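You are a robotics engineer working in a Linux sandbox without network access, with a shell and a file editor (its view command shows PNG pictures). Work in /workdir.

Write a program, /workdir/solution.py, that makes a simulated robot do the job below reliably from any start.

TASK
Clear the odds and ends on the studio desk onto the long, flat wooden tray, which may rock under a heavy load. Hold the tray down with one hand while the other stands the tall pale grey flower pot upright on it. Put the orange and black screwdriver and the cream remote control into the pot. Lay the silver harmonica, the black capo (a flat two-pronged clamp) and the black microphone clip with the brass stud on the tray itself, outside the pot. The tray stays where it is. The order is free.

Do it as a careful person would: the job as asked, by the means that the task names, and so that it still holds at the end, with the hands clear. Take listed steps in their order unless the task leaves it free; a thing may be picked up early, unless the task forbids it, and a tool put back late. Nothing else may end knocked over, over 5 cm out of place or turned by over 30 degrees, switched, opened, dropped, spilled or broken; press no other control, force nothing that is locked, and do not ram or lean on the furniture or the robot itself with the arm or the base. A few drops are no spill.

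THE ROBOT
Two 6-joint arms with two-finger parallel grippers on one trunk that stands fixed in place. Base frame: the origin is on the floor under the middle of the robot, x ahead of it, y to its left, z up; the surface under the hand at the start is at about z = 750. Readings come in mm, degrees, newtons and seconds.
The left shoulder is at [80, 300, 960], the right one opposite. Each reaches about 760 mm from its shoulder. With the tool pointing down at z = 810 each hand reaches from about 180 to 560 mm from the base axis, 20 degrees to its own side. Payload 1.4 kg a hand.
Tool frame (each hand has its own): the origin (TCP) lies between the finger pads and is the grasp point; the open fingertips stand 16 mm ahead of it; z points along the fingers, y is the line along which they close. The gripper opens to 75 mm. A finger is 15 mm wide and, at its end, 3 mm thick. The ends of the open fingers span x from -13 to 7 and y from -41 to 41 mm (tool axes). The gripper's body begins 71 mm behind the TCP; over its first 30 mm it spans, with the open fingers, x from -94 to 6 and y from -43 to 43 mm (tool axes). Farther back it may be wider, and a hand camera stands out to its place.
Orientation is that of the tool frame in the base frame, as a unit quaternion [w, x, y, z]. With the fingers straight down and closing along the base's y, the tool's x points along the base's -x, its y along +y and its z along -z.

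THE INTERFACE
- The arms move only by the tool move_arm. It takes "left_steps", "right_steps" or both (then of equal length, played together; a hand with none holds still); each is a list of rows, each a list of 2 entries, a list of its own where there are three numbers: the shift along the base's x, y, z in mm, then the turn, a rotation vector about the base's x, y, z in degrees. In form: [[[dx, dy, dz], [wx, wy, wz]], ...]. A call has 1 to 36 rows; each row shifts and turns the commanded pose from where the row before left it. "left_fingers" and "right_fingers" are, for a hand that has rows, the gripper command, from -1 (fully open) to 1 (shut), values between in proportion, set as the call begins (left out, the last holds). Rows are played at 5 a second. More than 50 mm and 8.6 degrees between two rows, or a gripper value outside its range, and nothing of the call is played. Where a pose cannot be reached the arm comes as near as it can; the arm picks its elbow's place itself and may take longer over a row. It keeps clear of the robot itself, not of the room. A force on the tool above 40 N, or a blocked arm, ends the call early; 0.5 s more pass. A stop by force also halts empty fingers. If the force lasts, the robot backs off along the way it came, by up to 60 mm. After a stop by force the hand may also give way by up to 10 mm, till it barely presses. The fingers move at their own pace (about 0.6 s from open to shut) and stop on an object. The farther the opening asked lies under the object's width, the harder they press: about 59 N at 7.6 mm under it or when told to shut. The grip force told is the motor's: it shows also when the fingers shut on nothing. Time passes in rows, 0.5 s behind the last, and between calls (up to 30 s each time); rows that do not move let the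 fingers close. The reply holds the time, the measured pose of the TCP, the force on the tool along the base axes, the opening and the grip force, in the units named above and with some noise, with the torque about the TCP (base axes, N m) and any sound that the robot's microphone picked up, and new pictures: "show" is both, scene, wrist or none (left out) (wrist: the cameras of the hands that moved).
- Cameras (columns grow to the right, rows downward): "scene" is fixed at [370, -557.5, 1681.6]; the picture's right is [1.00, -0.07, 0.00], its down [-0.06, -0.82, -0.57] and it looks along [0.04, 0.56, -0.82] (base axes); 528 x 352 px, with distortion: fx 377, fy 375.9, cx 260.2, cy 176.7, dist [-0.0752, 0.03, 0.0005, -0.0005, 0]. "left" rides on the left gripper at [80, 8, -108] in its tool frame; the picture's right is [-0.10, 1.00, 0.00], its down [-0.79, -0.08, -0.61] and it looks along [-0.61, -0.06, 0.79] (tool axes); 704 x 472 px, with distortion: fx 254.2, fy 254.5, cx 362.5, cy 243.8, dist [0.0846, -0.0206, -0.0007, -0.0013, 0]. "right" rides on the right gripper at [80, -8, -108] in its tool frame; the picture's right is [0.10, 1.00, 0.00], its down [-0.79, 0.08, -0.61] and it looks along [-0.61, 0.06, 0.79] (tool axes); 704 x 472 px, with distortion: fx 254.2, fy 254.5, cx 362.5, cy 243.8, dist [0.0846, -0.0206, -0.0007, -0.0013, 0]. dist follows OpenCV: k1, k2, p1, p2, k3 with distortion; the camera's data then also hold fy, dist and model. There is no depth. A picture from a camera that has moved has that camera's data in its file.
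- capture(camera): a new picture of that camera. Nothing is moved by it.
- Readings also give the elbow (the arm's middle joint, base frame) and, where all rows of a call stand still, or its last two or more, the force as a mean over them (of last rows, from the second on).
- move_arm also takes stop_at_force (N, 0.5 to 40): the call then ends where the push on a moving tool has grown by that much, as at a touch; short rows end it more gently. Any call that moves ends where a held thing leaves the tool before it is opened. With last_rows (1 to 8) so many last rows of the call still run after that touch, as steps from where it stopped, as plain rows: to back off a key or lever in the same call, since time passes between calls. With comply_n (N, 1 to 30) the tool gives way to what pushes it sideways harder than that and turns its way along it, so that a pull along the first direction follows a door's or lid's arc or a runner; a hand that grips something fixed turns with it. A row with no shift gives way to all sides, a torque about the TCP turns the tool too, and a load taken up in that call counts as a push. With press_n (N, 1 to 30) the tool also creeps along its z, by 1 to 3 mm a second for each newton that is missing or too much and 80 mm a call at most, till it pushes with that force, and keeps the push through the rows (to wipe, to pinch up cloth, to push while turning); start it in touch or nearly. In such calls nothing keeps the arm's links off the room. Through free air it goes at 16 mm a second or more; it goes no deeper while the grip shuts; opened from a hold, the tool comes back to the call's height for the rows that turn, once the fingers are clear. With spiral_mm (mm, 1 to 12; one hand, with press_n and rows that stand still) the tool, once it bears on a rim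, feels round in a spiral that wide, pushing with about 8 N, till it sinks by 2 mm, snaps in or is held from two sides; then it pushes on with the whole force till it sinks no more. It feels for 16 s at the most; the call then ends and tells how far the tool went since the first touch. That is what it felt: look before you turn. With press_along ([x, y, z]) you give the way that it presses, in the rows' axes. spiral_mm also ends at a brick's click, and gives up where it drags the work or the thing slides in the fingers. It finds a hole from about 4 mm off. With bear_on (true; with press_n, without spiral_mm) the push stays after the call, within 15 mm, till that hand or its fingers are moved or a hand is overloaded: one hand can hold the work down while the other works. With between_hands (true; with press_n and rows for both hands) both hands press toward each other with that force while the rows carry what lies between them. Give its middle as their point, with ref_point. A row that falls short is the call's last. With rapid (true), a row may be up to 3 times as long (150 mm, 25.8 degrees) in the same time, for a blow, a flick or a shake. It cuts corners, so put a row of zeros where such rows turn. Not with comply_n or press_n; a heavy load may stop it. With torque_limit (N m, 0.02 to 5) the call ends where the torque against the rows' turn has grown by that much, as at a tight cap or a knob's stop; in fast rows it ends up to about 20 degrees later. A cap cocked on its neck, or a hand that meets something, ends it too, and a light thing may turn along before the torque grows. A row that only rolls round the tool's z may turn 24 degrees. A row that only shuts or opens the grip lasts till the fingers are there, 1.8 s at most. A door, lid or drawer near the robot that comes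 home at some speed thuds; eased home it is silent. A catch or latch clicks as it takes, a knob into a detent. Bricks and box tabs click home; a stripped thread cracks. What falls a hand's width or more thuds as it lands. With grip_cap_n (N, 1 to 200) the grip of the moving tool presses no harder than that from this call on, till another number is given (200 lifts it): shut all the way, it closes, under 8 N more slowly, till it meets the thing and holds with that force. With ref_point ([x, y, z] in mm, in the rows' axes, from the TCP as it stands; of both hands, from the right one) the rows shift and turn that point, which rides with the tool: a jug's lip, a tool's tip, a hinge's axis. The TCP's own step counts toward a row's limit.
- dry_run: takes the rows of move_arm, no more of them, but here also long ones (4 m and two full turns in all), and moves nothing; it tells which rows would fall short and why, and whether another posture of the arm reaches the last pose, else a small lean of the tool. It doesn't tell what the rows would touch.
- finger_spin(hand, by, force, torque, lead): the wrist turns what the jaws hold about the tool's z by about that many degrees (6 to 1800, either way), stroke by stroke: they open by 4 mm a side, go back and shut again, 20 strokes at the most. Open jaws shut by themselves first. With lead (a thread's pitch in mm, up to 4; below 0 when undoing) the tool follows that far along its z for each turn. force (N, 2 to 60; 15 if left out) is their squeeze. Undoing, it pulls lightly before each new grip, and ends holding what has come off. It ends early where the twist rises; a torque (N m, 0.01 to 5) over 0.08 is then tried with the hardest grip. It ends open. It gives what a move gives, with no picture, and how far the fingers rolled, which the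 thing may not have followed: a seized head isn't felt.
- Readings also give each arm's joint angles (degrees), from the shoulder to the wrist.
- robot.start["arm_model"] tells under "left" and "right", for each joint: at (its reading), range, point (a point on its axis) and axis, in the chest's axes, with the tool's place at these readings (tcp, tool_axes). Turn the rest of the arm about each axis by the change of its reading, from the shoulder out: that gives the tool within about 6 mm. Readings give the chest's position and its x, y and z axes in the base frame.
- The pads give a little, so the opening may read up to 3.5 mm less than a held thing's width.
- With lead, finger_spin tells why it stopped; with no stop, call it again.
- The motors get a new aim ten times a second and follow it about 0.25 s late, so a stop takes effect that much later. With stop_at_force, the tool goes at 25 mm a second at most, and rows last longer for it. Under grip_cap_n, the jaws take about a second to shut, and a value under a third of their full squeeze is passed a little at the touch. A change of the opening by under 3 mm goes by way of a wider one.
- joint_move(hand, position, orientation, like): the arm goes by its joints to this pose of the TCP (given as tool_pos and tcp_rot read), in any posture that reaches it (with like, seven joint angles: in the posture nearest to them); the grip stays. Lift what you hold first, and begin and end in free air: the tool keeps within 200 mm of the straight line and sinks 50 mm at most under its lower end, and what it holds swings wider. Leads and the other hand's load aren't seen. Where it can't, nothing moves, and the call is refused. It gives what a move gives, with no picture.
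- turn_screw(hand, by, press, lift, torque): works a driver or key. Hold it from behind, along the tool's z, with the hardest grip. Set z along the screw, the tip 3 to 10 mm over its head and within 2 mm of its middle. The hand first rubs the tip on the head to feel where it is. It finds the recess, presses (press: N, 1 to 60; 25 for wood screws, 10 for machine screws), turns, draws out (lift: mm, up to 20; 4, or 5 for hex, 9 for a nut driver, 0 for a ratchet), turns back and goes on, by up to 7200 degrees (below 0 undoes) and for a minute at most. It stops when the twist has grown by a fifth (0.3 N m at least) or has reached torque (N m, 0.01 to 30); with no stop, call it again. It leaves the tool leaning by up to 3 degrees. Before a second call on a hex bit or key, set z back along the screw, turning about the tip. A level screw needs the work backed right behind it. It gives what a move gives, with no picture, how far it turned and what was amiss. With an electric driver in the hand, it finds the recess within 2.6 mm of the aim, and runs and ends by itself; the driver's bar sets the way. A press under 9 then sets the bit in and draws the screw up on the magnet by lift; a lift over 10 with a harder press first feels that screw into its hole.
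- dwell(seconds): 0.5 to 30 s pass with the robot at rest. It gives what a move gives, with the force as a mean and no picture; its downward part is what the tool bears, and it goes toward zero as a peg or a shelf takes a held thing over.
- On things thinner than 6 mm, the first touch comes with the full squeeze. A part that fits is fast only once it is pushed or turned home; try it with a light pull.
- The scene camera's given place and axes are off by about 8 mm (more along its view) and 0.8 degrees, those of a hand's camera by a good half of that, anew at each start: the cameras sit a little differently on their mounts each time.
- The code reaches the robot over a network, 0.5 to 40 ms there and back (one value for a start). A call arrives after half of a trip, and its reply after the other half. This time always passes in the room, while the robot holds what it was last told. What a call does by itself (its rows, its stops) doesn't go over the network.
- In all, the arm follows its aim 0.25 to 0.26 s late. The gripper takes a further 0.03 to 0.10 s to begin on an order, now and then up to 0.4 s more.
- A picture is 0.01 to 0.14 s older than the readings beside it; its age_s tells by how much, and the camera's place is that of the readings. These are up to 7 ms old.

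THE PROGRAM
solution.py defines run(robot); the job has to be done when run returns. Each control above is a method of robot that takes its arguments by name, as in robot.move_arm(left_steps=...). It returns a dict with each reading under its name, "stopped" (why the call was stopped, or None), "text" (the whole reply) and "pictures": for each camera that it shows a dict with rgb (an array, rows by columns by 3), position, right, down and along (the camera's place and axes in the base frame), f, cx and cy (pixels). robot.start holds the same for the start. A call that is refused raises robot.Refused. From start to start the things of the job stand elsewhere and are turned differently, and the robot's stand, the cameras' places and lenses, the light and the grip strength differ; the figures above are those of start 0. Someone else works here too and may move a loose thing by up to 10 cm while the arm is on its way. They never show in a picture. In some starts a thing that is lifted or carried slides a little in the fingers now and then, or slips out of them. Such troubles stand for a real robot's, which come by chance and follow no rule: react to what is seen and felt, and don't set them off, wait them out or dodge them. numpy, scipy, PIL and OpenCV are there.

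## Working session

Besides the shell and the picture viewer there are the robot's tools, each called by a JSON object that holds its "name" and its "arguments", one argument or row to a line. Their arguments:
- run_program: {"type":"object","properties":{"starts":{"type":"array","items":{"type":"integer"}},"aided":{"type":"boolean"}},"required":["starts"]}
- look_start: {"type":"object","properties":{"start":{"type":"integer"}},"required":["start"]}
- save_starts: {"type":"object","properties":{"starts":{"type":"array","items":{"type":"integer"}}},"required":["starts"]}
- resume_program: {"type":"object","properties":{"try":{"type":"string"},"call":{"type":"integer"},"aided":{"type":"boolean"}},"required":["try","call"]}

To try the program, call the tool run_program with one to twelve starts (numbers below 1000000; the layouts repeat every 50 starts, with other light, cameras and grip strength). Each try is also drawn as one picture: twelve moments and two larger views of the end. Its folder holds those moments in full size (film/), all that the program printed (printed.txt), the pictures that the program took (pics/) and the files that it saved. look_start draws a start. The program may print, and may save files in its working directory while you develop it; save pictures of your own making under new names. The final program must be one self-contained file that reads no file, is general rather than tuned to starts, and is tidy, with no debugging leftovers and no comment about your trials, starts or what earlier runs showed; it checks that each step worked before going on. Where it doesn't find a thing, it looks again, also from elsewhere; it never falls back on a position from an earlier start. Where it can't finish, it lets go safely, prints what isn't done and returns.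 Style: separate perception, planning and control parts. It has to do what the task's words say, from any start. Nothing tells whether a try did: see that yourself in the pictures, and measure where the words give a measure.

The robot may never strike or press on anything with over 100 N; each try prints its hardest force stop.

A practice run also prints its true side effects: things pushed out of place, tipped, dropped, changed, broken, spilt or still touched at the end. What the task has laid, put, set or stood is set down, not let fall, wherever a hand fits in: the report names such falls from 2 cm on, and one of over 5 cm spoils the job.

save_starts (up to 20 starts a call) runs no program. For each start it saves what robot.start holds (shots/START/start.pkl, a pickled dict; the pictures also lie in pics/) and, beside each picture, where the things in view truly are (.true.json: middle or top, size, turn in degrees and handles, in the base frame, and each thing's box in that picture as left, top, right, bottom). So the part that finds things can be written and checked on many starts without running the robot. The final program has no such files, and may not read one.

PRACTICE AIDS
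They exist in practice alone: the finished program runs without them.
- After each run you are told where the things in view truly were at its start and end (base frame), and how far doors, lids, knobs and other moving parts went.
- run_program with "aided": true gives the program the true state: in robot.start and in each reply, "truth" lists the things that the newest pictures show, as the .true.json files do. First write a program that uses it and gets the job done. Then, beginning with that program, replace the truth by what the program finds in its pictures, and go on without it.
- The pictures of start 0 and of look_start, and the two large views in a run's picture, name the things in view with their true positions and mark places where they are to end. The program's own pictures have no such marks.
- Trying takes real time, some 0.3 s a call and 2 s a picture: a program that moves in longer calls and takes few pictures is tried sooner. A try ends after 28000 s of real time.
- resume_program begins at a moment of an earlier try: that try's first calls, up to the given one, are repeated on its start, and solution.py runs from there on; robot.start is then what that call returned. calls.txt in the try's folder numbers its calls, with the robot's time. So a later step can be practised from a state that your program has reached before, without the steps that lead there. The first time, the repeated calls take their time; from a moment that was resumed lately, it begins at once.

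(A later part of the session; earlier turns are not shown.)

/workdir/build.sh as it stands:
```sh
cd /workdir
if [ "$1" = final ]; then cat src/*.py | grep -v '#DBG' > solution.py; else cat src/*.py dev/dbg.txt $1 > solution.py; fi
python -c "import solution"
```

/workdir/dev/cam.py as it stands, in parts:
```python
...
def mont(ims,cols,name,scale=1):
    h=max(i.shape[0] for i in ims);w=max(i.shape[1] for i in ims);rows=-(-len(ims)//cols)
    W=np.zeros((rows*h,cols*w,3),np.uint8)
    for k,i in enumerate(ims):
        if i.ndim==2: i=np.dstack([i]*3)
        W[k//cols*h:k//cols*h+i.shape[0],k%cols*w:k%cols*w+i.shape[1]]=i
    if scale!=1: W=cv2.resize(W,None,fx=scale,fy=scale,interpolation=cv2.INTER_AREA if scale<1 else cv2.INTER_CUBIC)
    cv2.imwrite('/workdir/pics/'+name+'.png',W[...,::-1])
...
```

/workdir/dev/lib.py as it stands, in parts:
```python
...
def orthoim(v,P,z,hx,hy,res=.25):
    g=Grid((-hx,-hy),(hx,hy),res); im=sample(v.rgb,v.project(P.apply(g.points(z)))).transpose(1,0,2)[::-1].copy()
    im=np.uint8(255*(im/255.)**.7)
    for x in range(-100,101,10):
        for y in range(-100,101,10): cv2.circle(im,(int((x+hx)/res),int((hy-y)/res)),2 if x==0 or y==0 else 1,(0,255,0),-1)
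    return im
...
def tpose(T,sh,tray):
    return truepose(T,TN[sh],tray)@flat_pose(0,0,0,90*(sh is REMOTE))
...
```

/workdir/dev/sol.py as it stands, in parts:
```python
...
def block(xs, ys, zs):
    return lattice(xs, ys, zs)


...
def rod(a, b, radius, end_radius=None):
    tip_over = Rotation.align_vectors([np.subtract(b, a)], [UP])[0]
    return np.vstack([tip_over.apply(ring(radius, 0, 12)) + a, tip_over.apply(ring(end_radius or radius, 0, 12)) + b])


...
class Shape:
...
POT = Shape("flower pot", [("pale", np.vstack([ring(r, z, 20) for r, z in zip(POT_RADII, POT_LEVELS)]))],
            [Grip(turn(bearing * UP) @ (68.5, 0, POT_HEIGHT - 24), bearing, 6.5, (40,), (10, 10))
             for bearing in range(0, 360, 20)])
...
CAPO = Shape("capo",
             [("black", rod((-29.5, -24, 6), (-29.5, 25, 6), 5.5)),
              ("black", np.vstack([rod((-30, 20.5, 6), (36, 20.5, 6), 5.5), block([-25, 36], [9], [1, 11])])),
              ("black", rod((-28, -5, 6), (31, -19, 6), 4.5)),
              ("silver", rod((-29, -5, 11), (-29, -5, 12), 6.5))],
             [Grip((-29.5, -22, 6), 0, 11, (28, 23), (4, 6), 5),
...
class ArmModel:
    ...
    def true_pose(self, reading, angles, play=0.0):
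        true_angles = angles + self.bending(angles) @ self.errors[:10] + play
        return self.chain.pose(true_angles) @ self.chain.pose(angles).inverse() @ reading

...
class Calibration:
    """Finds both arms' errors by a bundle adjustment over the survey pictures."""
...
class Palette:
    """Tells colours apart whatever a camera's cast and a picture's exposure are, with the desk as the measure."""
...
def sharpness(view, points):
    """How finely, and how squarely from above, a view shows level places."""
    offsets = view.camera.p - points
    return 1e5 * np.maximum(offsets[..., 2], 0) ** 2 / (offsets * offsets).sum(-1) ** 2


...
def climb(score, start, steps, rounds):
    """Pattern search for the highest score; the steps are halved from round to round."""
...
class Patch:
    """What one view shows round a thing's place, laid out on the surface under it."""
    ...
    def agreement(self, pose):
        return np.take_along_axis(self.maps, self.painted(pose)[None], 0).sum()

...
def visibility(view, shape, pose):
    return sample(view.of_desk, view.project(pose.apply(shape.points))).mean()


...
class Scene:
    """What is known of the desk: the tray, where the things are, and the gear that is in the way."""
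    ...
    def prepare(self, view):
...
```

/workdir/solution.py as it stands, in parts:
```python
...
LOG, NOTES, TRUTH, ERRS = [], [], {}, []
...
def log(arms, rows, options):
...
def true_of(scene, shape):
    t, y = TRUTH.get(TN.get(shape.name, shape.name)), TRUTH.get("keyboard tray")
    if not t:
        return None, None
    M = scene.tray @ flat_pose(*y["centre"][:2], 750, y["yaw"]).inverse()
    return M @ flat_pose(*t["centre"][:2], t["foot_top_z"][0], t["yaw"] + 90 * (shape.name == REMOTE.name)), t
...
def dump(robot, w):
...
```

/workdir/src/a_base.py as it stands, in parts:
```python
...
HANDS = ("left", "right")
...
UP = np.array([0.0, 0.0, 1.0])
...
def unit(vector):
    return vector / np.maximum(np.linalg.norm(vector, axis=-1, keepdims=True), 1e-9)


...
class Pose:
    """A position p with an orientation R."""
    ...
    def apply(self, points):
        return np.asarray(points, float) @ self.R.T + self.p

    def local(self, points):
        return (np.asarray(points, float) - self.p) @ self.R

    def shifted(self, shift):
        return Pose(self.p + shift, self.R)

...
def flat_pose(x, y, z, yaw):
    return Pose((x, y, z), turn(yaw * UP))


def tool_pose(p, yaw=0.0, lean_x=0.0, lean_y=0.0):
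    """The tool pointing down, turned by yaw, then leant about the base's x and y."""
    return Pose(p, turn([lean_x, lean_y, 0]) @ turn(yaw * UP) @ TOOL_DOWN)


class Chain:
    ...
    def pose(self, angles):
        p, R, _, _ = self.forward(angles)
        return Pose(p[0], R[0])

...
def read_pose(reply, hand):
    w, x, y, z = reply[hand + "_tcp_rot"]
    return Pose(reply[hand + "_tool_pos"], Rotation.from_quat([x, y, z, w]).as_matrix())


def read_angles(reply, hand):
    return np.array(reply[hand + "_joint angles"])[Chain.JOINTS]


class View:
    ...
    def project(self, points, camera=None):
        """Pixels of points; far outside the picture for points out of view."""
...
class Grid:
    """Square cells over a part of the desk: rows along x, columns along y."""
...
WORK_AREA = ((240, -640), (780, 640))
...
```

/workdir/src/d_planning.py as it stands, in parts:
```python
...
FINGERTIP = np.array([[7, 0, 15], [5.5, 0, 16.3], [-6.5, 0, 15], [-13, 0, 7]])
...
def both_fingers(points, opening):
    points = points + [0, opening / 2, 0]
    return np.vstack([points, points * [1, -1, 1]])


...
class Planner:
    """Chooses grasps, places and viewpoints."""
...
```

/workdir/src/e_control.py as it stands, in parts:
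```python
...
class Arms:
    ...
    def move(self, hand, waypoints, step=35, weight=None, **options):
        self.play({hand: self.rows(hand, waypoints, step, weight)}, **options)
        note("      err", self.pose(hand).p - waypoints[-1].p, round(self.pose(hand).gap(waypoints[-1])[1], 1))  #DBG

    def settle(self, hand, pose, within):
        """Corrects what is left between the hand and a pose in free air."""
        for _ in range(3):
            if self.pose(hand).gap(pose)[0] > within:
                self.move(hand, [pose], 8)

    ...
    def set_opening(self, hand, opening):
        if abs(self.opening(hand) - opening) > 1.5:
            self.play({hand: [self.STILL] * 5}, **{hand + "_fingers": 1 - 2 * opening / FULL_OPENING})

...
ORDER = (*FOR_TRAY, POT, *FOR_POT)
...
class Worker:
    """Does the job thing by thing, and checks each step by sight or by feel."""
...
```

```bash
cd /workdir && cut -c1-190 runs/009_start0/notes.txt | sed -n '15,215p' | sed 's/ \+/ /g' | awk '/^ err/{printf "%s", $0; next}{printf "\n%s", $0}'
```

```text
 seen flower pot [ 565.8 -183. 753. ] 0 q0.86 off [ 1.2 -0.6 3. ] -88 tilt 0 @ 7
 fits [(array([532., 90.]), -93, 0.75), (array([538., 196.]), 85, 0.44), (array([527., 14.]), 87, 0.26), (array([469., 256.]), 174, 0.29)]
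 seen screwdriver [531.5 89.6 750. ] -93 q0.75 off [-1.1 1. 0. ] -1 tilt 0 @ 7
 fits [(array([ 342., -308.]), 86, 0.84), (array([348., 266.]), -95, 0.54), (array([596., 77.]), -92, 0.28), (array([384., 362.]), -93, 0.18)]
 seen remote control [ 342.5 -308. 750. ] 86 q0.84 off [ 0.7 -1.1 0. ] 0 tilt 0 @ 7
 fits [(array([345., 264.]), -93, 0.75), (array([ 408., -500.]), 73, 0.38), (array([ 394., -346.]), 83, 0.2), (array([ 429., -300.]), -180, 0.34)]
 seen harmonica [345.2 263.9 750. ] -93 q0.75 off [2.6 0.5 0. ] -1 tilt 0 @ 7
 fits [(array([521., -58.]), -91, 0.79), (array([450., 306.]), -31, 0.35), (array([ 411., -498.]), -107, 0.09), (array([545., 242.]), 7, 0.36)]
 seen capo [521.2 -58. 750. ] -91 q0.79 off [-1. 1.1 0. ] 1 tilt 0 @ 7
 fits [(array([534., 242.]), -99, 0.66), (array([ 299., -636.]), 90, 0.58), (array([ 425., -474.]), 91, 0.09), (array([406., 604.]), 88, 0.31)]
 seen microphone clip [534.5 241.6 750. ] -99 q0.66 off [-0.6 1. 0. ] -2 tilt 0 @ 7
 pot place 30.0 56 [0, 10, 1]
PLAN harmonica c3.3 left grip0 op48 [345.2 263.9 768.8] z [0.0, 0.0, -1.0] -> [-180. 11. 8.] [415.7 162.2 776.8] [0.0, 0.0, -1.0]
 #8 t50 l n5 {'fingers': -0.28} [289.8 286.6 962.8] F [0.73, -0.07, -0.28] w 47.7 0.1 
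 #9 t56 l n26 [345.5 261.8 822.5] F [-0.25, 0.38, 1.95] w 47.7 0.1 pic  err [ 0.3 -2.1 -1.3] 0.4
 seen harmonica [343.8 262.8 750. ] -92 q0.76 off [ 1.1 -0.6 0. ] 0 tilt 0 @ 9
 #10 t59 l n2 [344.1 263.6 809.5] F [0.12, -0.68, 1.87] w 47.7 0.1 pic  err [0.3 0.8 0.7] 0.2
 seen harmonica [344.1 263.9 750. ] -92 q0.76 off [1.5 0.5 0. ] 0 tilt 0 @ 10
 #11 t60 l n1 [343.5 264.5 805.1] F [0.3, -0.7, 1.2] w 47.7 0.1  err [-0.7 0.6 0.3] 0.2
 #12 t61 l n5 [343.7 263.6 779.9] F [0.6, -0.6, 2.2] w 47.7 0.1  err [-0.4 -0.3 -0.9] 0.3
 #13 t62 l n4 [344.3 264.5 767.8] F [-0.2, 0.0, 1.4] w 47.7 0.0  err [ 0.2 0.6 -0. ] 0.3
 #14 t64 l n5 {'fingers': 1.0} [344.4 264.9 767. ] F [-0.22, -0.33, 1.48] w 27.4 58.9 
 #15 t66 l n9 [344. 262.4 822.6] F [-0.7, 1.0, -2.8] w 27.4 58.6  err [-0.1 -1.5 -1.2] 0.1
 #16 t68 l n1 [344.1 262.4 822.7] F [-0.1, 0.6, -2.76] w 27.4 58.7 pic 
 peek true-model [-0.5 -1.1 2.1] yaw 1 tilt 0 0 foot 805.0 805 @ 16
 #17 t71 l n15 [414.3 162. 824. ] F [-8.9, 3.2, 0.0] w 27.4 58.5  err [-1.4 -0.1 0.2] 0.2
 #18 t72 l n1 [414.6 161.8 824. ] F [-5.08, 2.39, -0.35] w 27.4 58.4 pic 
 peek true-model [1.1 0.3 1.8] yaw 1 tilt 0 0 foot 806.0 806 @ 18
 #19 t74 l n6 [417.1 161.9 793.1] F [2.8, -0.7, -0.1] w 27.4 58.8  err [ 1.4 -0.3 1.3] 0.3
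 #20 t76 l n8 [416.1 161.6 776. ] F [1.2, -0.4, 2.3] w 27.4 58.9  err [ 0.4 -0.5 4.2] 0.2
 #21 t77 l n1 [416. 161.6 776. ] F [0.8, -0.07, 2.89] w 27.4 58.7 pic 
 peek true-model [-0.3 0.5 1.8] yaw 1 tilt 0 0 foot 758.0 758 @ 21
 #22 t79 l n5 {'fingers': -0.04} [416.3 163.4 776.2] F [0.59, 0.44, 3.06] w 39.2 0.1 
 #23 t81 l n6 [414.9 162.9 825.7] F [1.12, -0.36, -2.33] w 39.5 0.1 pic  err [-0.8 0.7 -6.1] 0.2
 seen harmonica [417.5 162.8 758. ] -2 q0.76 off [1.8 0.6 0. ] -1 tilt 0 @ 23
PLAN microphone clip c4.9 left grip0 op70 [532.8 241.9 774. ] z [0.17, -0.03, -0.98] -> [-110. -1. 8.] [399.9 92.8 782. ] [0.17, -0.03, -0.98]
 #24 t85 l n5 {'fingers': -0.87} [415.6 162.2 827.8] F [-1.5, 0.52, -1.49] w 70.4 0.1 
 #25 t88 l n8 [530. 242.2 829.7] F [-7.08, -0.01, -0.11] w 70.4 0.1 pic  err [-2.7 0.3 0.6] 0.3
 seen microphone clip [535.6 241.6 750. ] -99 q0.70 off [0.6 1. 0. ] -2 tilt 0 @ 25
 #26 t90 l n3 [536. 241.2 815.6] F [-3.83, 0.09, 1.36] w 70.4 0.0 pic  err [ 2.1 -0.7 1.6] 0.4
 seen microphone clip [536.4 242.4 750. ] -99 q0.69 off [1.3 1.7 0. ] -1 tilt 0 @ 26
 #27 t91 l n1 [535.1 241.7 809.6] F [-0.1, -0.3, 1.4] w 70.4 0.0  err [ 0.5 -0.9 -0.4] 0.2
 #28 t92 l n4 [535.3 243.2 786.7] F [0.2, -0.7, 0.7] w 70.4 0.0  err [0.6 0.6 0.7] 0.2
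 #29 t94 l n4 [534.8 243.3 773.1] F [0.1, -0.2, 0.4] w 70.4 0.1  err [0.1 0.7 0.1] 0.2
 #30 t95 l n5 {'fingers': 1.0} [533.7 242.4 771.4] F [-2.4, 0.03, 1.59] w 50.9 58.4 
 #31 t98 l n9 [534.3 241.9 822.4] F [0.9, 0.4, -2.7] w 50.9 58.9  err [-0.4 -0.8 -6.7] 1.0
 #32 t99 l n1 [534.4 241.8 822.5] F [0.36, 0.18, -2.59] w 50.9 58.7 pic 
 peek true-model [0.2 0. 2.8] yaw 1 tilt 1 1 foot 800.0 798 @ 32
 #33 t102 l n11 [400. 92.5 833.1] F [5.3, -3.5, -0.4] w 50.9 58.3  err [ 0.1 -0.3 4.1] 0.3
 #34 t102 l n1 [399. 93.9 829. ] F [-3.6, 0.9, 0.7] w 50.9 59.0  err [-0.9 1.1 -0. ] 0.3
 #35 t103 l n1 [398.9 93.8 829.1] F [-0.49, -0.24, 0.73] w 50.9 58.6 pic 
 peek true-model [0. 0. 2.2] yaw 1 tilt 1 0 foot 807.0 805 @ 35
 #36 t105 l n6 [399.3 93.6 796.6] F [-4.4, 1.6, 0.0] w 50.9 58.7  err [-0.6 0.8 -0.4] 0.5
 #37 t107 l n7 [402.1 92. 780.1] F [-1.7, 1.2, 2.6] w 50.9 58.4  err [ 2.2 -0.8 3.1] 0.6
 #38 t108 l n1 [402. 91.8 780.1] F [-0.6, 0.09, 2.49] w 50.9 58.2 pic 
 peek true-model [-1.2 0. 2.1] yaw 0 tilt 1 1 foot 758.0 756 @ 38
 #39 t110 l n5 {'fingers': -0.68} [402. 91.9 780.1] F [0.13, -0.33, 1.56] w 62.8 0.0 
 #40 t112 l n6 [399.5 92.5 833.7] F [-0.68, 0.81, -2.63] w 62.8 0.0 pic  err [-0.4 -0.3 -3.3] 0.1
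 seen microphone clip [405. 91. 758.] -100 q0.73 off [ 1.4 -0.4 0. ] 0 tilt 0 @ 40
PLAN capo c5.9 right grip0 op28 [496.3 -27. 768.6] z [0.34, -0.09, -0.94] -> [160. -1. 8.] [ 368.7 -146.4 776.6] [0.34, -0.09, -0.94]
 #41 t116 l n14 [280.9 291.2 961.8] F [1.1, -0.8, 0.2] w 62.8 0.1  err [0.9 1.2 1.8] 0.6
 #42 t118 l n5 {'fingers': -1.0} [280.9 291.5 961.8] F [1.98, -0.55, 0.31] w 74.5 0.0 
 #43 t120 r n5 {'fingers': 0.25} [ 269.1 -294.5 963.2] F [-0.96, -0.02, -0.97] w 27.9 0.1 
 #44 t125 r n21 [498.3 -20.9 824.8] F [-8.35, -7.68, -0.39] w 27.9 0.1 pic  err [1.9 1.3 1.4] 0.2
 seen capo [522.8 -58.8 750. ] -92 q0.83 off [0.5 0.3 0. ] 0 tilt 0 @ 44
 #45 t127 r n2 [497.9 -23.7 807.7] F [-0.93, -0.89, 1.51] w 27.9 0.0 pic  err [-0.8 0. -0.8] 0.3
 seen capo [522.8 -56.5 750. ] -92 q0.81 off [0.5 2.6 0. ] 0 tilt 0 @ 45
 #46 t128 r n1 [499.6 -20.2 807.6] F [-2.1, -2.4, 0.6] w 27.9 0.1  err [1. 1.6 3.1] 0.6
 #47 t129 r n1 [498. -23.6 803.6] F [-1.1, -0.1, 1.4] w 27.9 0.0  err [-0.7 -1.8 -0.8] 0.5
 #48 t129 r n1 [497.5 -22. 802.4] F [-6.7, -4.9, -0.1] w 27.9 0.0  err [-1.1 -0.2 -2.1] 0.4
 #49 t131 r n4 [500. -22.7 782.5] F [0.2, 1.0, 2.5] w 27.9 0.0  err [1.4 1.2 1.9] 0.3
 #50 t132 r n4 [499.5 -23.1 776.1] F [6.3, 5.4, 6.4] w 28.0 0.3  err [1. 2. 8.4] 0.5
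TROUBLE the fingers did not get down beside it
 #51 t134 r n7 [495.8 -26.8 824.9] F [1.3, 1.0, -1.6] w 27.9 0.0  err [ -3.7 -3.7 -16.2] 1.0
 #52 t139 r n20 [ 280.3 -289. 965.1] F [0.4, 0.4, -0.8] w 27.9 0.0  err [0.3 1. 5.1] 0.4
 #53 t141 r n5 {'fingers': -1.0} [ 278.8 -289.3 964.7] F [1.09, 0.64, 0.18] w 75.0 0.2 
PLAN capo c7.3 left grip0 op28 [498.5 -25. 768.6] z [0.34, -0.09, -0.94] -> [160. -1. 8.] [ 378.4 -140.6 776.6] [0.3, -0.18, -0.94]
 #54 t143 l n5 {'fingers': 0.25} [280.5 290.8 961.9] F [1.55, -0.19, -0.09] w 28.2 0.1 
 #55 t148 l n22 [498.6 -20.1 823.3] F [-8.23, 6.69, -0.25] w 28.2 0.0 pic  err [-0.1 0.1 -0.1] 0.1
 seen capo [523.1 -58.8 750. ] -92 q0.82 off [1. 1.3 0. ] 0 tilt 0 @ 55
 #56 t150 l n2 [498.2 -22.3 807.4] F [-5.06, 4.27, 0.7] w 28.2 0.1 pic  err [-0.8 1.4 -1. ] 0.6
 seen capo [525.8 -60.6 750. ] -93 q0.78 off [ 3.6 -0.5 0. ] -1 tilt 0 @ 56
 #57 t151 l n1 [505.3 -27.6 807.1] F [-0.3, -1.1, 0.7] w 28.2 0.2  err [ 3.2 -1.9 2.6] 0.7
 #58 t152 l n1 [501.7 -26.7 803.1] F [10.9, -8.0, 0.1] w 28.2 0.1  err [-0.3 -1. -1.4] 0.3
 #59 t153 l n4 [501.8 -27.8 782.9] F [0.0, 0.0, 2.4] w 28.2 0.1  err [-0.2 -0. 2.3] 0.4
 #60 t154 l n4 [503.6 -29.2 777.2] F [0.4, 0.4, 5.9] w 27.7 0.0  err [ 1.8 -0.3 9.6] 0.5
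TROUBLE the fingers did not get down beside it
 #61 t156 l n7 [499.9 -26.5 827. ] F [7.1, -5.2, -1.4] w 28.2 0.1  err [ -3.8 2.7 -15.3] 0.8
 #62 t161 l n22 [282.6 289.4 963.4] F [3.6, -1.2, 1.0] w 28.2 0.0  err [ 2.6 -0.6 3.4] 0.7
 #63 t163 l n5 {'fingers': -1.0} [280.8 289.3 964.1] F [1.51, -0.2, 0.21] w 74.8 0.1 
PLAN capo c9.5 right grip0 op28 [498.8 -29.7 766. ] z [0.64, -0.03, -0.77] -> [160. -1. 8.] [ 366.7 -146.5 774. ] [0.64, -0.03, -0.77]
 #64 t166 r n5 {'fingers': 0.25} [ 278.7 -289.4 965.1] F [1.08, 0.21, -0.16] w 28.1 0.1 
 #65 t171 r n20 [500.8 -29.5 822.1] F [-4.89, -5.3, 0.54] w 28.1 0.0 pic  err [2. 0.3 1.1] 0.3
 seen capo [526.1 -60.2 750. ] -93 q0.65 off [2. 0.9 0. ] -1 tilt 0 @ 65
 #66 t173 r n2 [500.4 -29.4 807.1] F [-0.34, -0.98, 2.52] w 28.1 0.1 pic  err [ 1.2 -0. 1.1] 0.4
 seen capo [526.5 -58.4 750. ] -93 q0.61 off [2.4 2.8 0. ] -1 tilt 0 @ 66
 #67 t173 r n1 [498.4 -28.5 799. ] F [-4.9, -4.7, 0.1] w 28.1 0.1  err [-1.2 -1. -3. ] 0.5
 #68 t174 r n1 [500.5 -26.7 802.6] F [-3.6, -3.2, -0.3] w 28.1 0.0  err [0.9 0.8 0.6] 0.3
 #69 t176 r n5 [498.9 -27.1 779.6] F [-1.0, -1.0, 0.4] w 28.1 0.0  err [-0.7 0.4 1.6] 0.4
 #70 t177 r n4 [503.8 -26.4 776.1] F [-3.9, -0.8, 5.4] w 28.2 0.1  err [ 4.3 1.1 11. ] 1.3
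TROUBLE the fingers did not get down beside it
 #71 t179 r n7 [498.4 -30.3 824.2] F [0.0, 0.4, -4.4] w 28.1 0.2  err [ -5.5 -3.9 -16.9] 1.8
 #72 t184 r n20 [ 279. -286.5 966.2] F [-2.1, 0.3, -2.7] w 28.1 0.1  err [-1. 3.5 6.2] 0.4
 #73 t185 r n5 {'fingers': -1.0} [ 279. -287. 966.3] F [-0.29, 0.56, -1.6] w 75.0 0.0 
 pot place 30.0 31 [0, 10, 1]
PLAN flower pot c0.3 right grip8 op40 [ 500.2 -162.8 921.2] z [0.12, 0.32, -0.94] -> [30. 13. 8.] [345.9 -27.6 926.2] [0.12, 0.32, -0.94]
 #74 t188 r n5 {'fingers': -0.07} [ 279.1 -286.8 966.4] F [-0.4, 0.17, -1.71] w 39.8 0.0 
 #75 t192 r n14 [ 501.9 -166.3 975.4] F [-8.15, -2.95, -3.7] w 39.8 0.1 pic  err [ 1.7 -3.6 -0.8] 0.7
 seen flower pot [ 565. -182.2 751. ] 0 q0.44 off [0.4 0.1 1. ] -88 tilt 0 @ 75
 seen flower pot [ 565. -185. 754.] 0 q0.43 off [ 0.4 -2.6 4. ] -88 tilt 0 @ 75
search flower pot
 #76 t195 r n6 [ 517.9 -148. 919.8] F [-0.5, -0.5, 7.2] w 40.2 2.6  err [ 0.5 -6.4 22.6] 2.3
 #77 t196 r n5 {'fingers': -1.0} [ 518.3 -151.9 921.5] F [2.14, 1.51, 1.05] w 74.9 0.1 
 #78 t197 r n1 [ 518.3 -151.9 921.6] F [1.18, 0.67, 0.78] w 74.9 0.1 pic 
 seen flower pot [ 568.8 -183. 753. ] 0 q0.37 off [ 0.2 -0.5 3. ] 89 tilt 0 @ 78
 #79 t205 r n46 [ 522.3 -121.7 873.6] F [7.4, 1.4, 3.2] w 74.9 0.0 
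 #80 t208 r n46 [ 550.6 -144.7 888.6] F [7.3, -1.6, 4.2] w 74.9 0.4  err [ 18.6 -12.4 -13.1] 9.6
 #81 t209 r n1 [ 550.6 -144.7 888.6] F [6.65, -1.55, 4.8] w 74.9 0.4 pic 
 seen flower pot [ 430.8 -133. 756. ] 0 q0.45 off [-90.1 74.1 12. ] -38 tilt 10 @ 81
PLAN flower pot c0.0 right grip10 op40 [ 366.4 -156.4 923.3] z [0.0, 0.0, -1.0] -> [30. 13. 8.] [347.1 -71.2 925.3] [0.0, 0.0, -1.0]
 #82 t211 r n5 {'fingers': -0.07} [ 555.6 -143.6 898.6] F [6.1, -2.06, 6.1] w 41.2 6.1 
 #83 t219 r n59 [ 396.7 -200.2 982. ] F [0.1, -0.2, -0.4] w 39.9 0.0 
 #84 t225 r n59 [ 340.8 -135.2 953.5] F [3.26, 2.33, 0.95] w 39.9 0.1 pic  err [-25.5 21.2 -24.8] 9.2
 seen flower pot [ 406.8 -101.5 756. ] 0 q0.17 off [-10.2 99.5 28. ] -65 tilt 83 @ 84
 seen flower pot [ 385.8 -198. 755.5] 0 q0.35 off [-31.2 3. 27.5] -65 tilt 83 @ 84
search flower pot
 #85 t232 r n26 [ 453.9 -164.4 907.4] F [-5.4, -0.9, 0.0] w 39.9 0.0  err [-3.9 2.4 3. ] 0.8
 #86 t234 r n5 {'fingers': -1.0} [ 455.7 -158.4 914.3] F [-3.23, 0.73, 2.25] w 74.9 0.0 
 #87 t235 r n1 [ 455.7 -158.4 914.3] F [-3.06, 0.62, 2.65] w 74.9 0.0 pic 
 seen flower pot [410.8 -44.8 755.5] 0 q0.25 off [ -6.1 161.3 22.5] -55 tilt 83 @ 87
 #88 t237 r n8 [471.3 -83.5 892.8] F [-8.7, -4.4, -2.0] w 74.9 0.0  err [ 8.5 -5.5 -10.4] 1.2
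 #89 t238 r n1 [471.6 -82.8 892.7] F [-8.87, -3.42, -1.92] w 74.9 0.2 pic 
 seen flower pot [403.8 -68. 753.5] 0 q0.30 off [-13.2 133. 25.5] -65 tilt 83 @ 89
 #90 t241 r n8 [ 422. -217.8 909.5] F [5.3, 2.4, 0.5] w 74.9 0.1  err [-8.1 -2.5 -0.7] 2.2
 #91 t242 r n1 [ 421.8 -217.8 909.5] F [4.94, 1.9, 0.34] w 74.9 0.0 pic 
 seen flower pot [405.8 -69.5 757. ] 0 q0.35 off [-13.3 161.6 30. ] 59 tilt 83 @ 91
 #92 t245 r n9 [ 280.1 -291. 962.4] F [4.7, 2.6, 1.9] w 74.9 0.0  err [ 0.1 -1. 2.4] 0.5
 #93 t247 l n8 [407.7 274.8 907.9] F [-7.5, 0.5, -1.5] w 74.8 0.1  err [ 1.2 -0.1 0.1] 0.2
 #94 t248 l n1 [407.7 275. 907.9] F [-4.01, 0.26, -0.46] w 74.8 0.0 pic 
 seen flower pot [373.6 154.1 752.5] 0 q0.20 off [-45.4 385.2 25.5] 59 tilt 83 @ 94
 #95 t254 l n22 [528. 272.8 906.9] F [1.5, -0.3, -0.1] w 74.8 0.0  err [1.2 0.7 1.6] 0.6
 #96 t255 l n1 [528. 272.7 906.7] F [-3.99, -1.15, -0.3] w 74.8 0.0 pic 
 seen flower pot [377.4 146.6 754. ] 0 q0.20 off [-41.7 377.7 27. ] 59 tilt 83 @ 96
 #97 t258 l n11 [525.9 69.5 904. ] F [-10.9, 3.1, -2.5] w 74.8 0.0 
```

View /workdir/runs/009_start0/film.png

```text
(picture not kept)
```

```bash
cd /workdir/dev && cat >> lib.py <<'EOF'
class Run:
    def __init__(s,run):
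        s.dir=glob.glob('/workdir/runs/'+run+'*')[0];D=s.D=pickle.load(open(s.dir+'/log.pkl','rb'));s.L=D['log'];s.cal=Calibration(s.L[0])
        for h in HANDS: s.cal.arms[h].finger_mount=Pose(*D['mounts'][h])
        sc=s.sc=Scene.__new__(Scene);sc.calibration=s.cal;sc.tray=Pose(*D['tray']);sc.front_edge=Pose(*D['edge']);sc.palette=Palette.__new__(Palette);sc.palette.desk=D['desk']
        sc.grid=Grid(*WORK_AREA,2);sc.gear_distance=D['gear'];sc.lead_distance=D['lead'];sc.poses={}
    def at(s,n):
        for h in HANDS: s.cal.arms[h].errors=s.D['errs'][min(max(n,8),len(s.D['errs'])-1)][h]
    def view(s,n,h=None):
        s.at(n);v=s.cal.view(s.L[n],h or [k for k in s.L[n]['pictures'] if k!='scene'][0]);s.sc.prepare(v);return v
    def tool(s,n,h):
        s.at(n);return s.cal.arms[h].true_pose(read_pose(s.L[n],h),read_angles(s.L[n],h))
    def truth(s,n):
        T={}
        for r in s.L[:n+1]:
            if r.get('pictures'): T.update({t['name']:t for t in r.get('truth',[])})
        return T
    def true(s,n,sh): return tpose(s.truth(n),sh,s.sc.tray)
def outline(im,v,sh,P,col=(0,255,0),k=1,o=(0,0)):
    for _,pts in sh.parts:
        uv=v.project(P.apply(pts));uv=(uv[uv[:,0]>-900]-o+.5)*k-.5
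        if len(uv)>2: cv2.polylines(im,[cv2.convexHull(np.int32(uv*16))],True,col,1,cv2.LINE_AA,4)
def crop(v,p,half=60,k=4,g=.55):
    c=np.int32(v.project(np.array([p],float))[0]);o=np.clip(c-half,0,np.array([704,472])-2*half)
    im=cv2.resize(v.rgb[o[1]:o[1]+2*half,o[0]:o[0]+2*half],None,fx=k,fy=k,interpolation=cv2.INTER_CUBIC)
    return np.uint8(255*(im/255.)**g),o
EOF
cat > q1.py <<'EOF'
from lib import *
R=Run('009');ims=[]
for n in (44,45,56,66):
    v=R.view(n);P=R.true(n,CAPO);im,o=crop(v,P.p+5*UP,70,3);ims.append(im.copy())
    if n in(45,66): outline(im,v,CAPO,P,k=3,o=o);ims.append(im)
mont(ims,3,'a',1)
print(R.truth(44)['capo'])
for n,m,h in((50,45,'right'),(60,56,'left'),(70,66,'right')):
    print(R.true(m,CAPO).local(R.tool(n,h).apply(both_fingers(FINGERTIP,28))).round(1).tolist())
mont([R.view(n).rgb for n in (75,78)]+[R.view(7,h).rgb for h in HANDS],2,'b',.8)
EOF
python q1.py
```

```text
{'name': 'capo', 'centre': [524.0, -48.0, 756.0], 'size': [73.0, 52.0, 12.0], 'yaw': -90.0, 'tilt': 0, 'foot_top_z': [750.0, 762.0]}
[[-47.9, -24.9, 8.5], [-47.8, -23.1, 7.8], [-48.2, -12.3, 13.2], [-49.0, -9.0, 22.9], [-20.0, -25.2, 10.8], [-19.9, -23.3, 10.1], [-20.3, -12.5, 15.5], [-21.1, -9.2, 25.2]]
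[[-42.8, -20.5, 9.6], [-42.7, -18.6, 8.9], [-42.9, -7.8, 14.3], [-43.7, -4.5, 24.0], [-14.9, -21.1, 12.1], [-14.8, -19.2, 11.4], [-15.1, -8.4, 16.8], [-15.9, -5.1, 26.5]]
[[-48.2, -16.5, 10.3], [-48.2, -14.5, 10.3], [-48.0, -6.3, 19.2], [-47.9, -6.7, 29.5], [-20.3, -17.0, 10.0], [-20.2, -15.0, 10.0], [-20.0, -6.8, 18.9], [-19.9, -7.2, 29.2]]
```

View /workdir/pics/a.png

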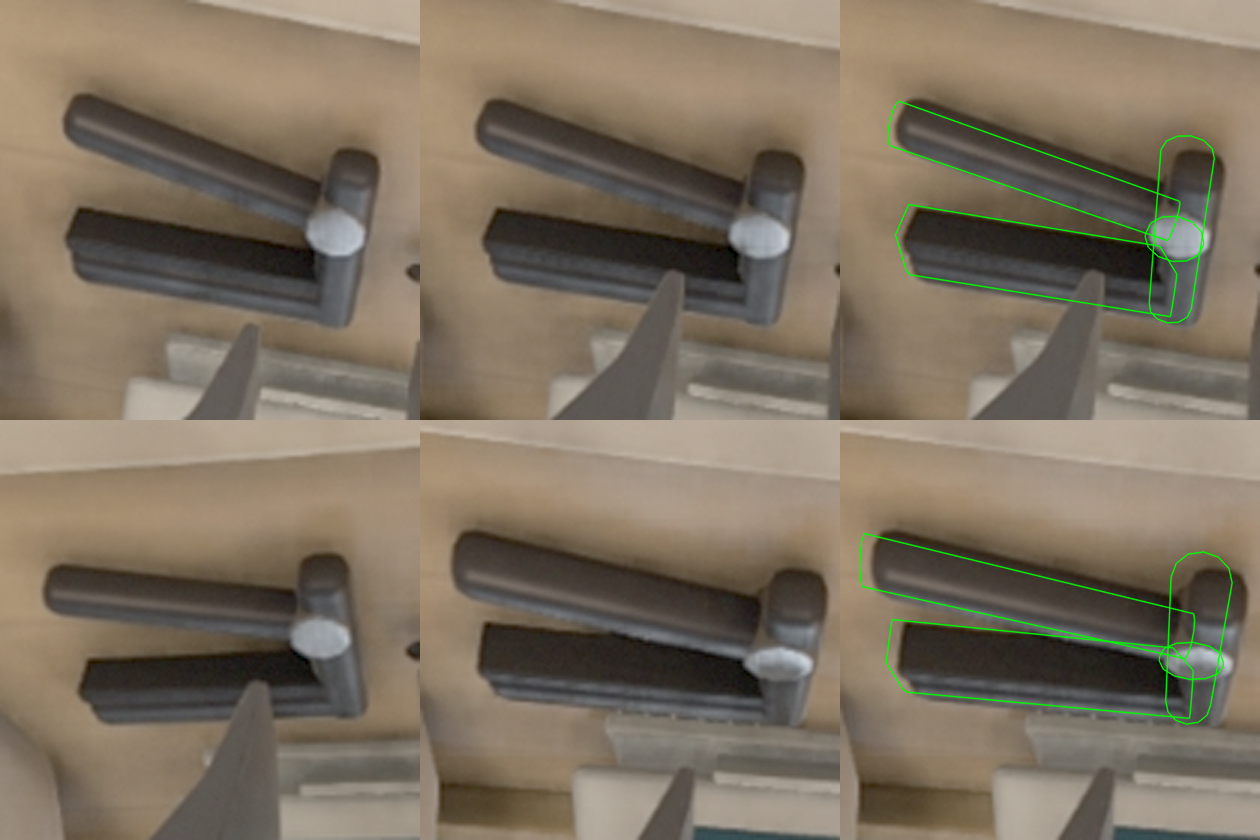

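View /workdir/pics/b.png

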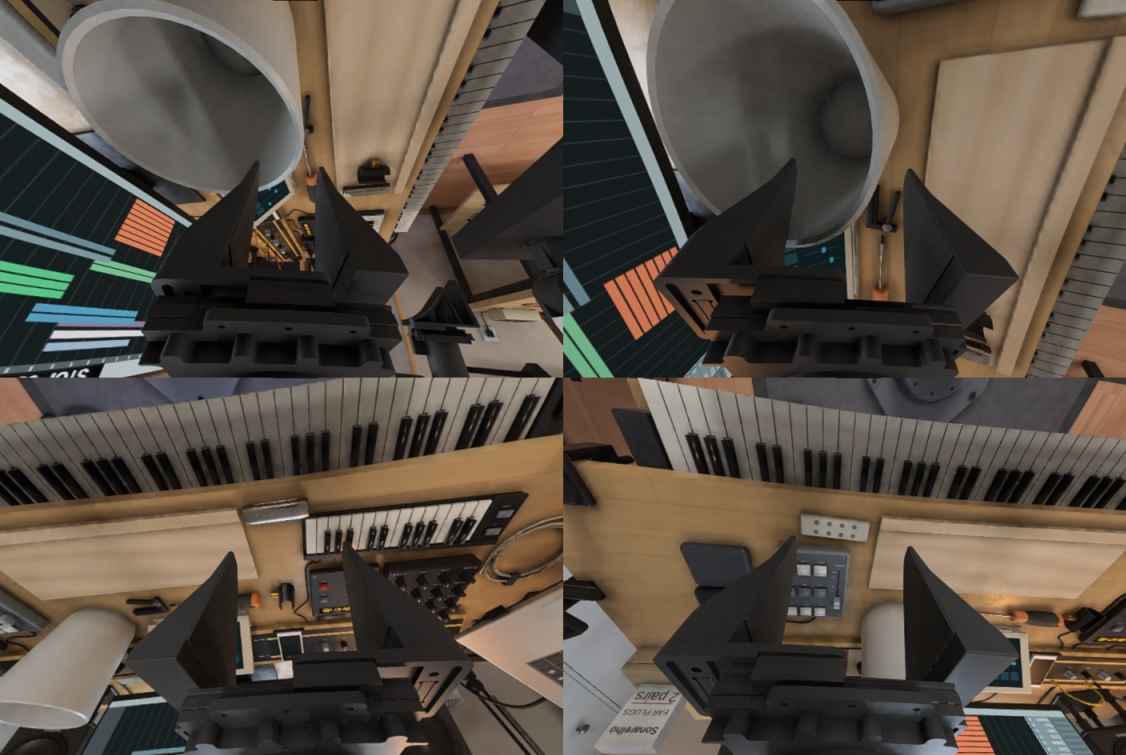

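```bash
cd /workdir/dev && cat > res.txt <<'EOF'

def restore(robot, run, n):
    import glob
    D = pickle.load(open(glob.glob('/workdir/runs/' + run + '*')[0] + '/log.pkl', 'rb')); L = D['log']
    w = Worker(robot); w.calibration = w.arms.calibration = cal = Calibration(L[0])
    for h in HANDS:
        cal.arms[h].finger_mount = Pose(*D['mounts'][h]); cal.arms[h].errors = D['errs'][n][h]
    sc = w.scene = Scene.__new__(Scene); sc.calibration = cal; sc.tray = Pose(*D['tray']); sc.front_edge = Pose(*D['edge'])
    sc.palette = Palette.__new__(Palette); sc.palette.desk = D['desk']
    sc.grid = Grid(*WORK_AREA, 2); sc.gear_distance = D['gear']; sc.lead_distance = D['lead']
    sc.survey = [cal.view(L[i], h) for i in range(8) for h in HANDS]; sc.close_ups = []
    for r in L[:n + 1]:
        if r.get('pictures'): TRUTH.update({t['name']: dict(t, n=0) for t in r.get('truth', [])})
    sc.poses = {s: true_of(sc, s)[0] for s in ORDER}; sc.poses[POT] = Pose(sc.poses[POT].p)
    w.planner = Planner(sc); w.pot_place = sc.tray.apply([30, 13, 8])
    return w
EOF
cat > exp4.txt <<'EOF'

def run(robot):
    w = restore(robot, '009', 45); A = w.arms; h = 'right'
    try:
        A.set_opening(h, 0)
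        R = tool_pose((0, 0, 0), 0, 0, -25).R
        for xy in [(50, -10), (0, 14), (22, -3), (-8, 2), (-15, -30), (-15, -27), (-15, -24), (-15, -21), (-15, -18), (-31, -24), (34, -24), (0, 33), (0, 39), (0, 45)]:
            P = true_of(w.scene, CAPO)[0]
            G = Pose(P.apply([*xy, 0]) - R @ FINGERTIP[1], R)
            A.move(h, [G.shifted(24 * UP)], 8); A.settle(h, G.shifted(20 * UP), 1.5)
            A.move(h, [G.shifted(-1 * UP)], 4, show='wrist')
            Q = true_of(w.scene, CAPO)[0]
            print(xy, Q.local(A.pose(h).apply(FINGERTIP[1])), P.local(Q.p), TRUTH['capo']['tilt'])
            A.move(h, [G.shifted(34 * UP)], 8)
    finally:
        dump(robot, w)
EOF
cd ..; sh build.sh "dev/res.txt dev/exp4.txt"
```

```text
(no output)
```

{"name": "resume_program", "arguments": {
  "try": "009_start0",
  "call": 45,
  "aided": true
}}

```text
start 0: the program ran to its end; ended at 220 s after 74 calls; force stops 0; side effects: tablet is still touched; picture: runs/010_start0/film.png
truly, at the start (base frame, mm): capo middle [524.0, -48.0, 756.0], turned -90.0 degrees; keyboard tray middle [400.0, -10.0, 757.0], turned -90.0 degrees; flower pot middle [570.0, -170.0, 843.0], turned -90.0 degrees; cross screwdriver middle [530.0, 100.0, 765.0], turned -90.0 degrees; remote control middle [351.0, -301.0, 755.0], turned -3.0 degrees; harmonica middle [335.0, 269.0, 760.0], turned -90.0 degrees; microphone clip middle [528.0, 252.0, 765.0], turned -96.0 degrees; stop key middle [421.0, -323.0, 779.0], slid to -0.0 (shut 0.0, open 3.0); play key middle [421.0, -351.0, 779.0], slid to -0.0 (shut 0.0, open 3.0); fifth c mini keyboard key middle [381.0, 320.0, 767.0], turned to -0.0 degrees (shut 0.0, open 3.0); fourth a sharp mini keyboard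 key middle [398.0, 347.0, 773.0], turned to -0.0 degrees (shut 0.0, open 3.0); fourth b mini keyboard key middle [379.0, 338.0, 767.0], turned to -0.0 degrees (shut 0.0, open 3.0); fourth g sharp mini keyboard key middle [399.0, 365.0, 773.0], turned to -0.0 degrees (shut 0.0, open 3.0); solo key middle [472.0, -323.0, 779.0], slid to -0.0 (shut 0.0, open 3.0); fourth a mini keyboard key middle [376.0, 357.0, 767.0], turned to -0.0 degrees (shut 0.0, open 3.0); record key middle [421.0, -379.0, 779.0], slid to -0.0 (shut 0.0, open 3.0)
truly, at the end (base frame, mm): capo middle [536.0, -42.0, 756.0], turned -89.0 degrees; keyboard tray middle [400.0, -10.0, 757.0], turned -90.0 degrees; flower pot middle [573.0, -201.0, 843.0], turned -90.0 degrees; cross screwdriver middle [530.0, 100.0, 765.0], turned -90.0 degrees; remote control middle [351.0, -301.0, 755.0], turned -3.0 degrees; harmonica middle [411.0, 170.0, 768.0], turned 0.0 degrees; microphone clip middle [401.0, 99.0, 773.0], turned -98.0 degrees; tablet stand middle [613.0, 45.0, 784.0], turned -89.0 degrees; tablet middle [632.0, 46.0, 809.0], turned -89.0 degrees; desk preamp gain knob middle [710.0, -215.0, 792.0], turned to 0.0 degrees (shut 0.0, open 270.0); fifth c mini keyboard key middle [381.0, 320.0, 767.0], turned to -0.0 degrees (shut 0.0, open 3.0); fourth b mini keyboard key middle [379.0, 338.0, 767.0], turned to -0.0 degrees (shut 0.0, open 3.0); fourth a mini keyboard key middle [376.0, 357.0, 767.0], turned to -0.0 degrees (shut 0.0, open 3.0); fourth a sharp mini keyboard key middle [399.0, 347.0, 773.0], turned to -0.0 degrees (shut 0.0, open 3.0); fourth g mini keyboard key middle [377.0, 375.0, 767.0], turned to -0.0 degrees (shut 0.0, open 3.0); fourth g sharp mini keyboard key middle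 [399.0, 365.0, 773.0], turned to -0.0 degrees (shut 0.0, open 3.0)
truly, parts that move: stop key slides from 0 (shut) to 3 (open) mm: -0 at the start, -0 to -0 on the way, -0 at the end; play key slides from 0 (shut) to 3 (open) mm: -0 at the start, -0 to -0 on the way, -0 at the end; fifth c mini keyboard key turns from 0 (shut) to 3 (open) degrees: -0 at the start, -0 to -0 on the way, -0 at the end; fourth a sharp mini keyboard key turns from 0 (shut) to 3 (open) degrees: -0 at the start, -0 to -0 on the way, -0 at the end; fourth b mini keyboard key turns from 0 (shut) to 3 (open) degrees: -0 at the start, -0 to -0 on the way, -0 at the end; fourth g sharp mini keyboard key turns from 0 (shut) to 3 (open) degrees: -0 at the start, -0 to -0 on the way, -0 at the end; solo key slides from 0 (shut) to 3 (open) mm: -0 at the start, -0 to -0 on the way, -0 at the end; fourth a mini keyboard key turns from 0 (shut) to 3 (open) degrees: -0 at the start, -0 to -0 on the way, -0 at the end
(50, -10) [52.4 -8.9  1.4] [0. 0. 0.] 0
(0, 14) [-0.7 13.5 13.2] [-1.  3.  0.] 0
(22, -3) [21.4 -4.1  2.3] [-0.  1.  0.] 0
(-8, 2) [-8.8  1.3 10.4] [0.1 1.  0. ] 0
(-15, -30) [-14.9 -29.2   2.4] [0. 0. 0.] 0
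(-15, -27) [-17.7 -25.    9.1] [0. 0. 0.] 0
(-15, -24) [-15.2 -23.5   9.7] [0. 0. 0.] 0
(-15, -21) [-15.1 -19.1  11.3] [0. 0. 0.] 0
(-15, -18) [-14.1 -20.6  11.3] [-2.7  5.2  0. ] 0
(-31, -24) [-32.7 -22.3  13.7] [-0.9  2.   0. ] 0
(34, -24) [ 34.5 -24.4   2.2] [-1.  0.  0.] 0
(0, 33) [ 0.5 34.6 16.9] [0. 0. 0.] 0
(0, 39) [-0.6 39.  19.7] [0. 0. 0.] 0
(0, 45) [-0.1 43.4 19.4] [0. 0. 0.] 0
```

```bash
cd /workdir/dev && cat > q2.py <<'EOF'
from lib import *
from scipy.optimize import minimize
R=Run('009')
V=[R.view(n) for n in (44,45,55,56,65,66)];P0=[R.true(n,CAPO) for n in (44,45,55,56,65,66)]
S=[R.view(i,h) for i in range(8) for h in HANDS];S=sorted(S,key=lambda v:-visibility(v,CAPO,P0[0])**2*sharpness(v,P0[0].p))[:4]
V+=S;P0+=[P0[0]]*4
def cap(a,b,r,e0=2.5,e1=2.5):
    a,b=np.r_[a,6.],np.r_[b,6.];u=unit(b-a)
    return np.vstack([rod(a,b,r-2.2),rod(a+e0*u,b-e1*u,r)])
def shape(x):
    return Shape('capo',[('black',cap((-36.5+x[0],x[1]),(-36.5+x[0],x[2]),x[0],2.5,.5)),('black',np.vstack([rod((-30,26-x[3],6),(x[4],26-x[3],6),x[3]),block([-25,x[5]],[x[6],17],[1,11])])),('black',cap((-28,x[7]),x[8:10],x[10])),('silver',rod((-36.5+x[0],x[11],11),(-36.5+x[0],x[11],12),x[12]))])
x=np.array([5.7,-20,26,5,36.5,36,9,-8.5,34,-21,5.5,-6,6.5])
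PA=[Patch(v,CAPO,P) for v,P in zip(V,P0)];Q=[np.r_[P.p[:2],P.yaw] for P in P0]
def fp(q): return flat_pose(q[0],q[1],750,q[2])
def sc(x):
    s=shape(x)
    for p in PA: p.shape=s
    return sum(p.agreement(fp(q))/p.weight.max() for p,q in zip(PA,Q))
for it in range(4):
    sc(x);Q=[climb(lambda q:p.agreement(fp(q)),q,(1,1,2),4)[0] for p,q in zip(PA,Q)]
    x,t=climb(sc,x,np.ones(len(x)),3);print(x,t)
print([ (P.local(fp(q).p)[:2].round(1).tolist(),round(q[2]-P.yaw,1)) for P,q in zip(P0,Q)])
ims=[];s=shape(x)
for i in (0,1,3,5,6,7):
    im,o=crop(V[i],P0[i].p+5*UP,*((70,3) if i<6 else (42,5)));outline(im,V[i],s,fp(Q[i]),k=3 if i<6 else 5,o=o);ims.append(im)
mont(ims,3,'a',1)
EOF
python q2.py | sed 's/np.float64//g'
```

```text
[  7.95 -21.5   24.25   8.    33.75  36.     7.25  -6.75  30.   -21.     6.    -7.5    7.75] 284556.84
[  7.95 -21.    24.     8.    34.25  36.     7.25  -6.75  30.   -21.     6.    -8.5    8.25] 285477.1
[  7.95 -21.5   24.25   8.    34.25  35.75   7.25  -6.75  30.   -21.     6.    -8.5    8.25] 285585.66
[  7.95 -21.5   24.25   8.    34.25  35.75   7.25  -6.75  30.   -21.     6.    -8.5    8.25] 285585.78
[([-1.8, 0.8], (1.5)), ([-1.8, 0.8], (0.0)), ([0.9, 3.4], (0.8)), ([1.1, 3.7], (1.0)), ([-2.3, 2.1], (-0.5)), ([-2.0, 1.6], (0.0)), ([-3.2, -0.1], (1.5)), ([1.7, 1.6], (0.2)), ([0.5, 1.6], (1.5)), ([-1.5, 1.6], (1.5))]
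```

View /workdir/pics/a.png

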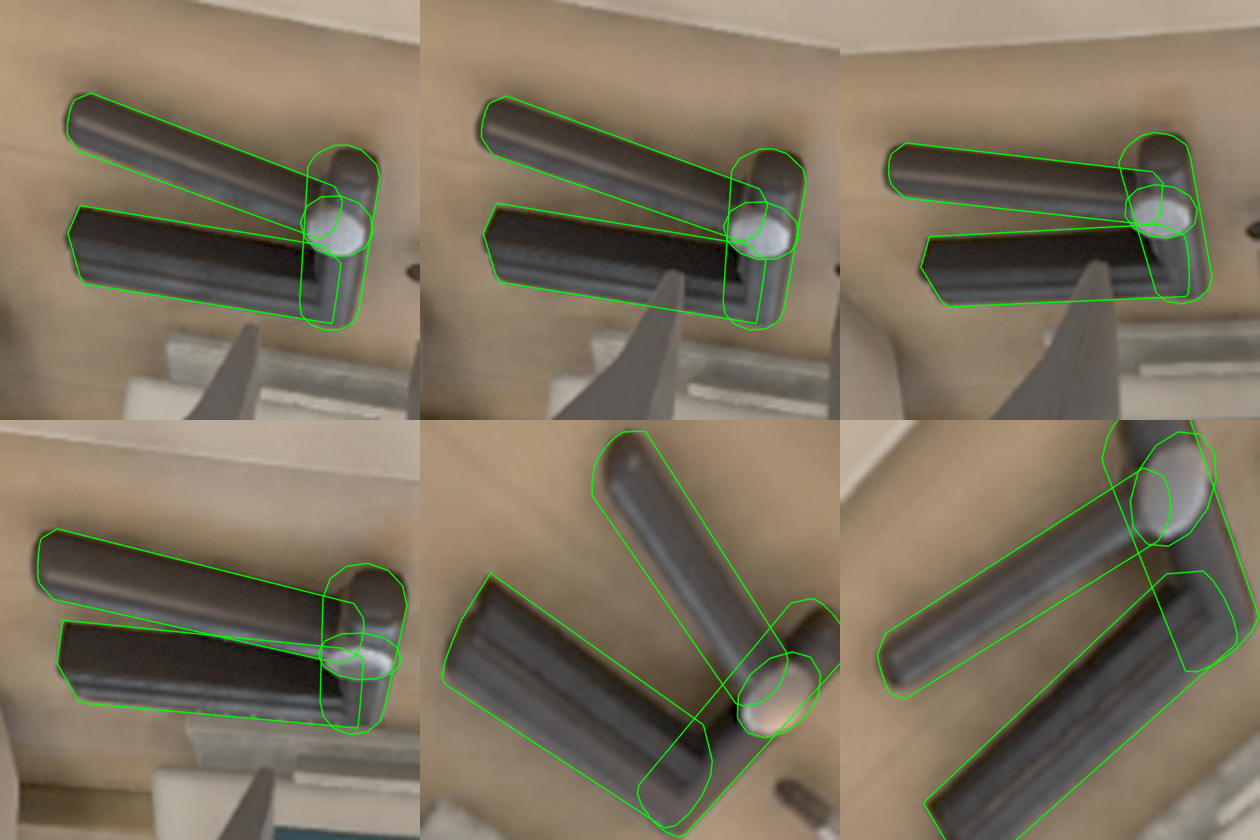

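```bash
cd /workdir/dev && cat > q3.py <<'EOF'
from lib import *
R=Run('009');P=R.true(44,CAPO)
S=[R.view(i,h) for i in range(8) for h in HANDS];S=sorted(S,key=lambda v:-visibility(v,CAPO,P)**2*sharpness(v,P.p))[:1]
mont([orthoim(v,P,6,45,35,.15) for v in (R.view(44),S[0])],2,'a',1)
EOF
python q3.py
```

```text
(no output)
```

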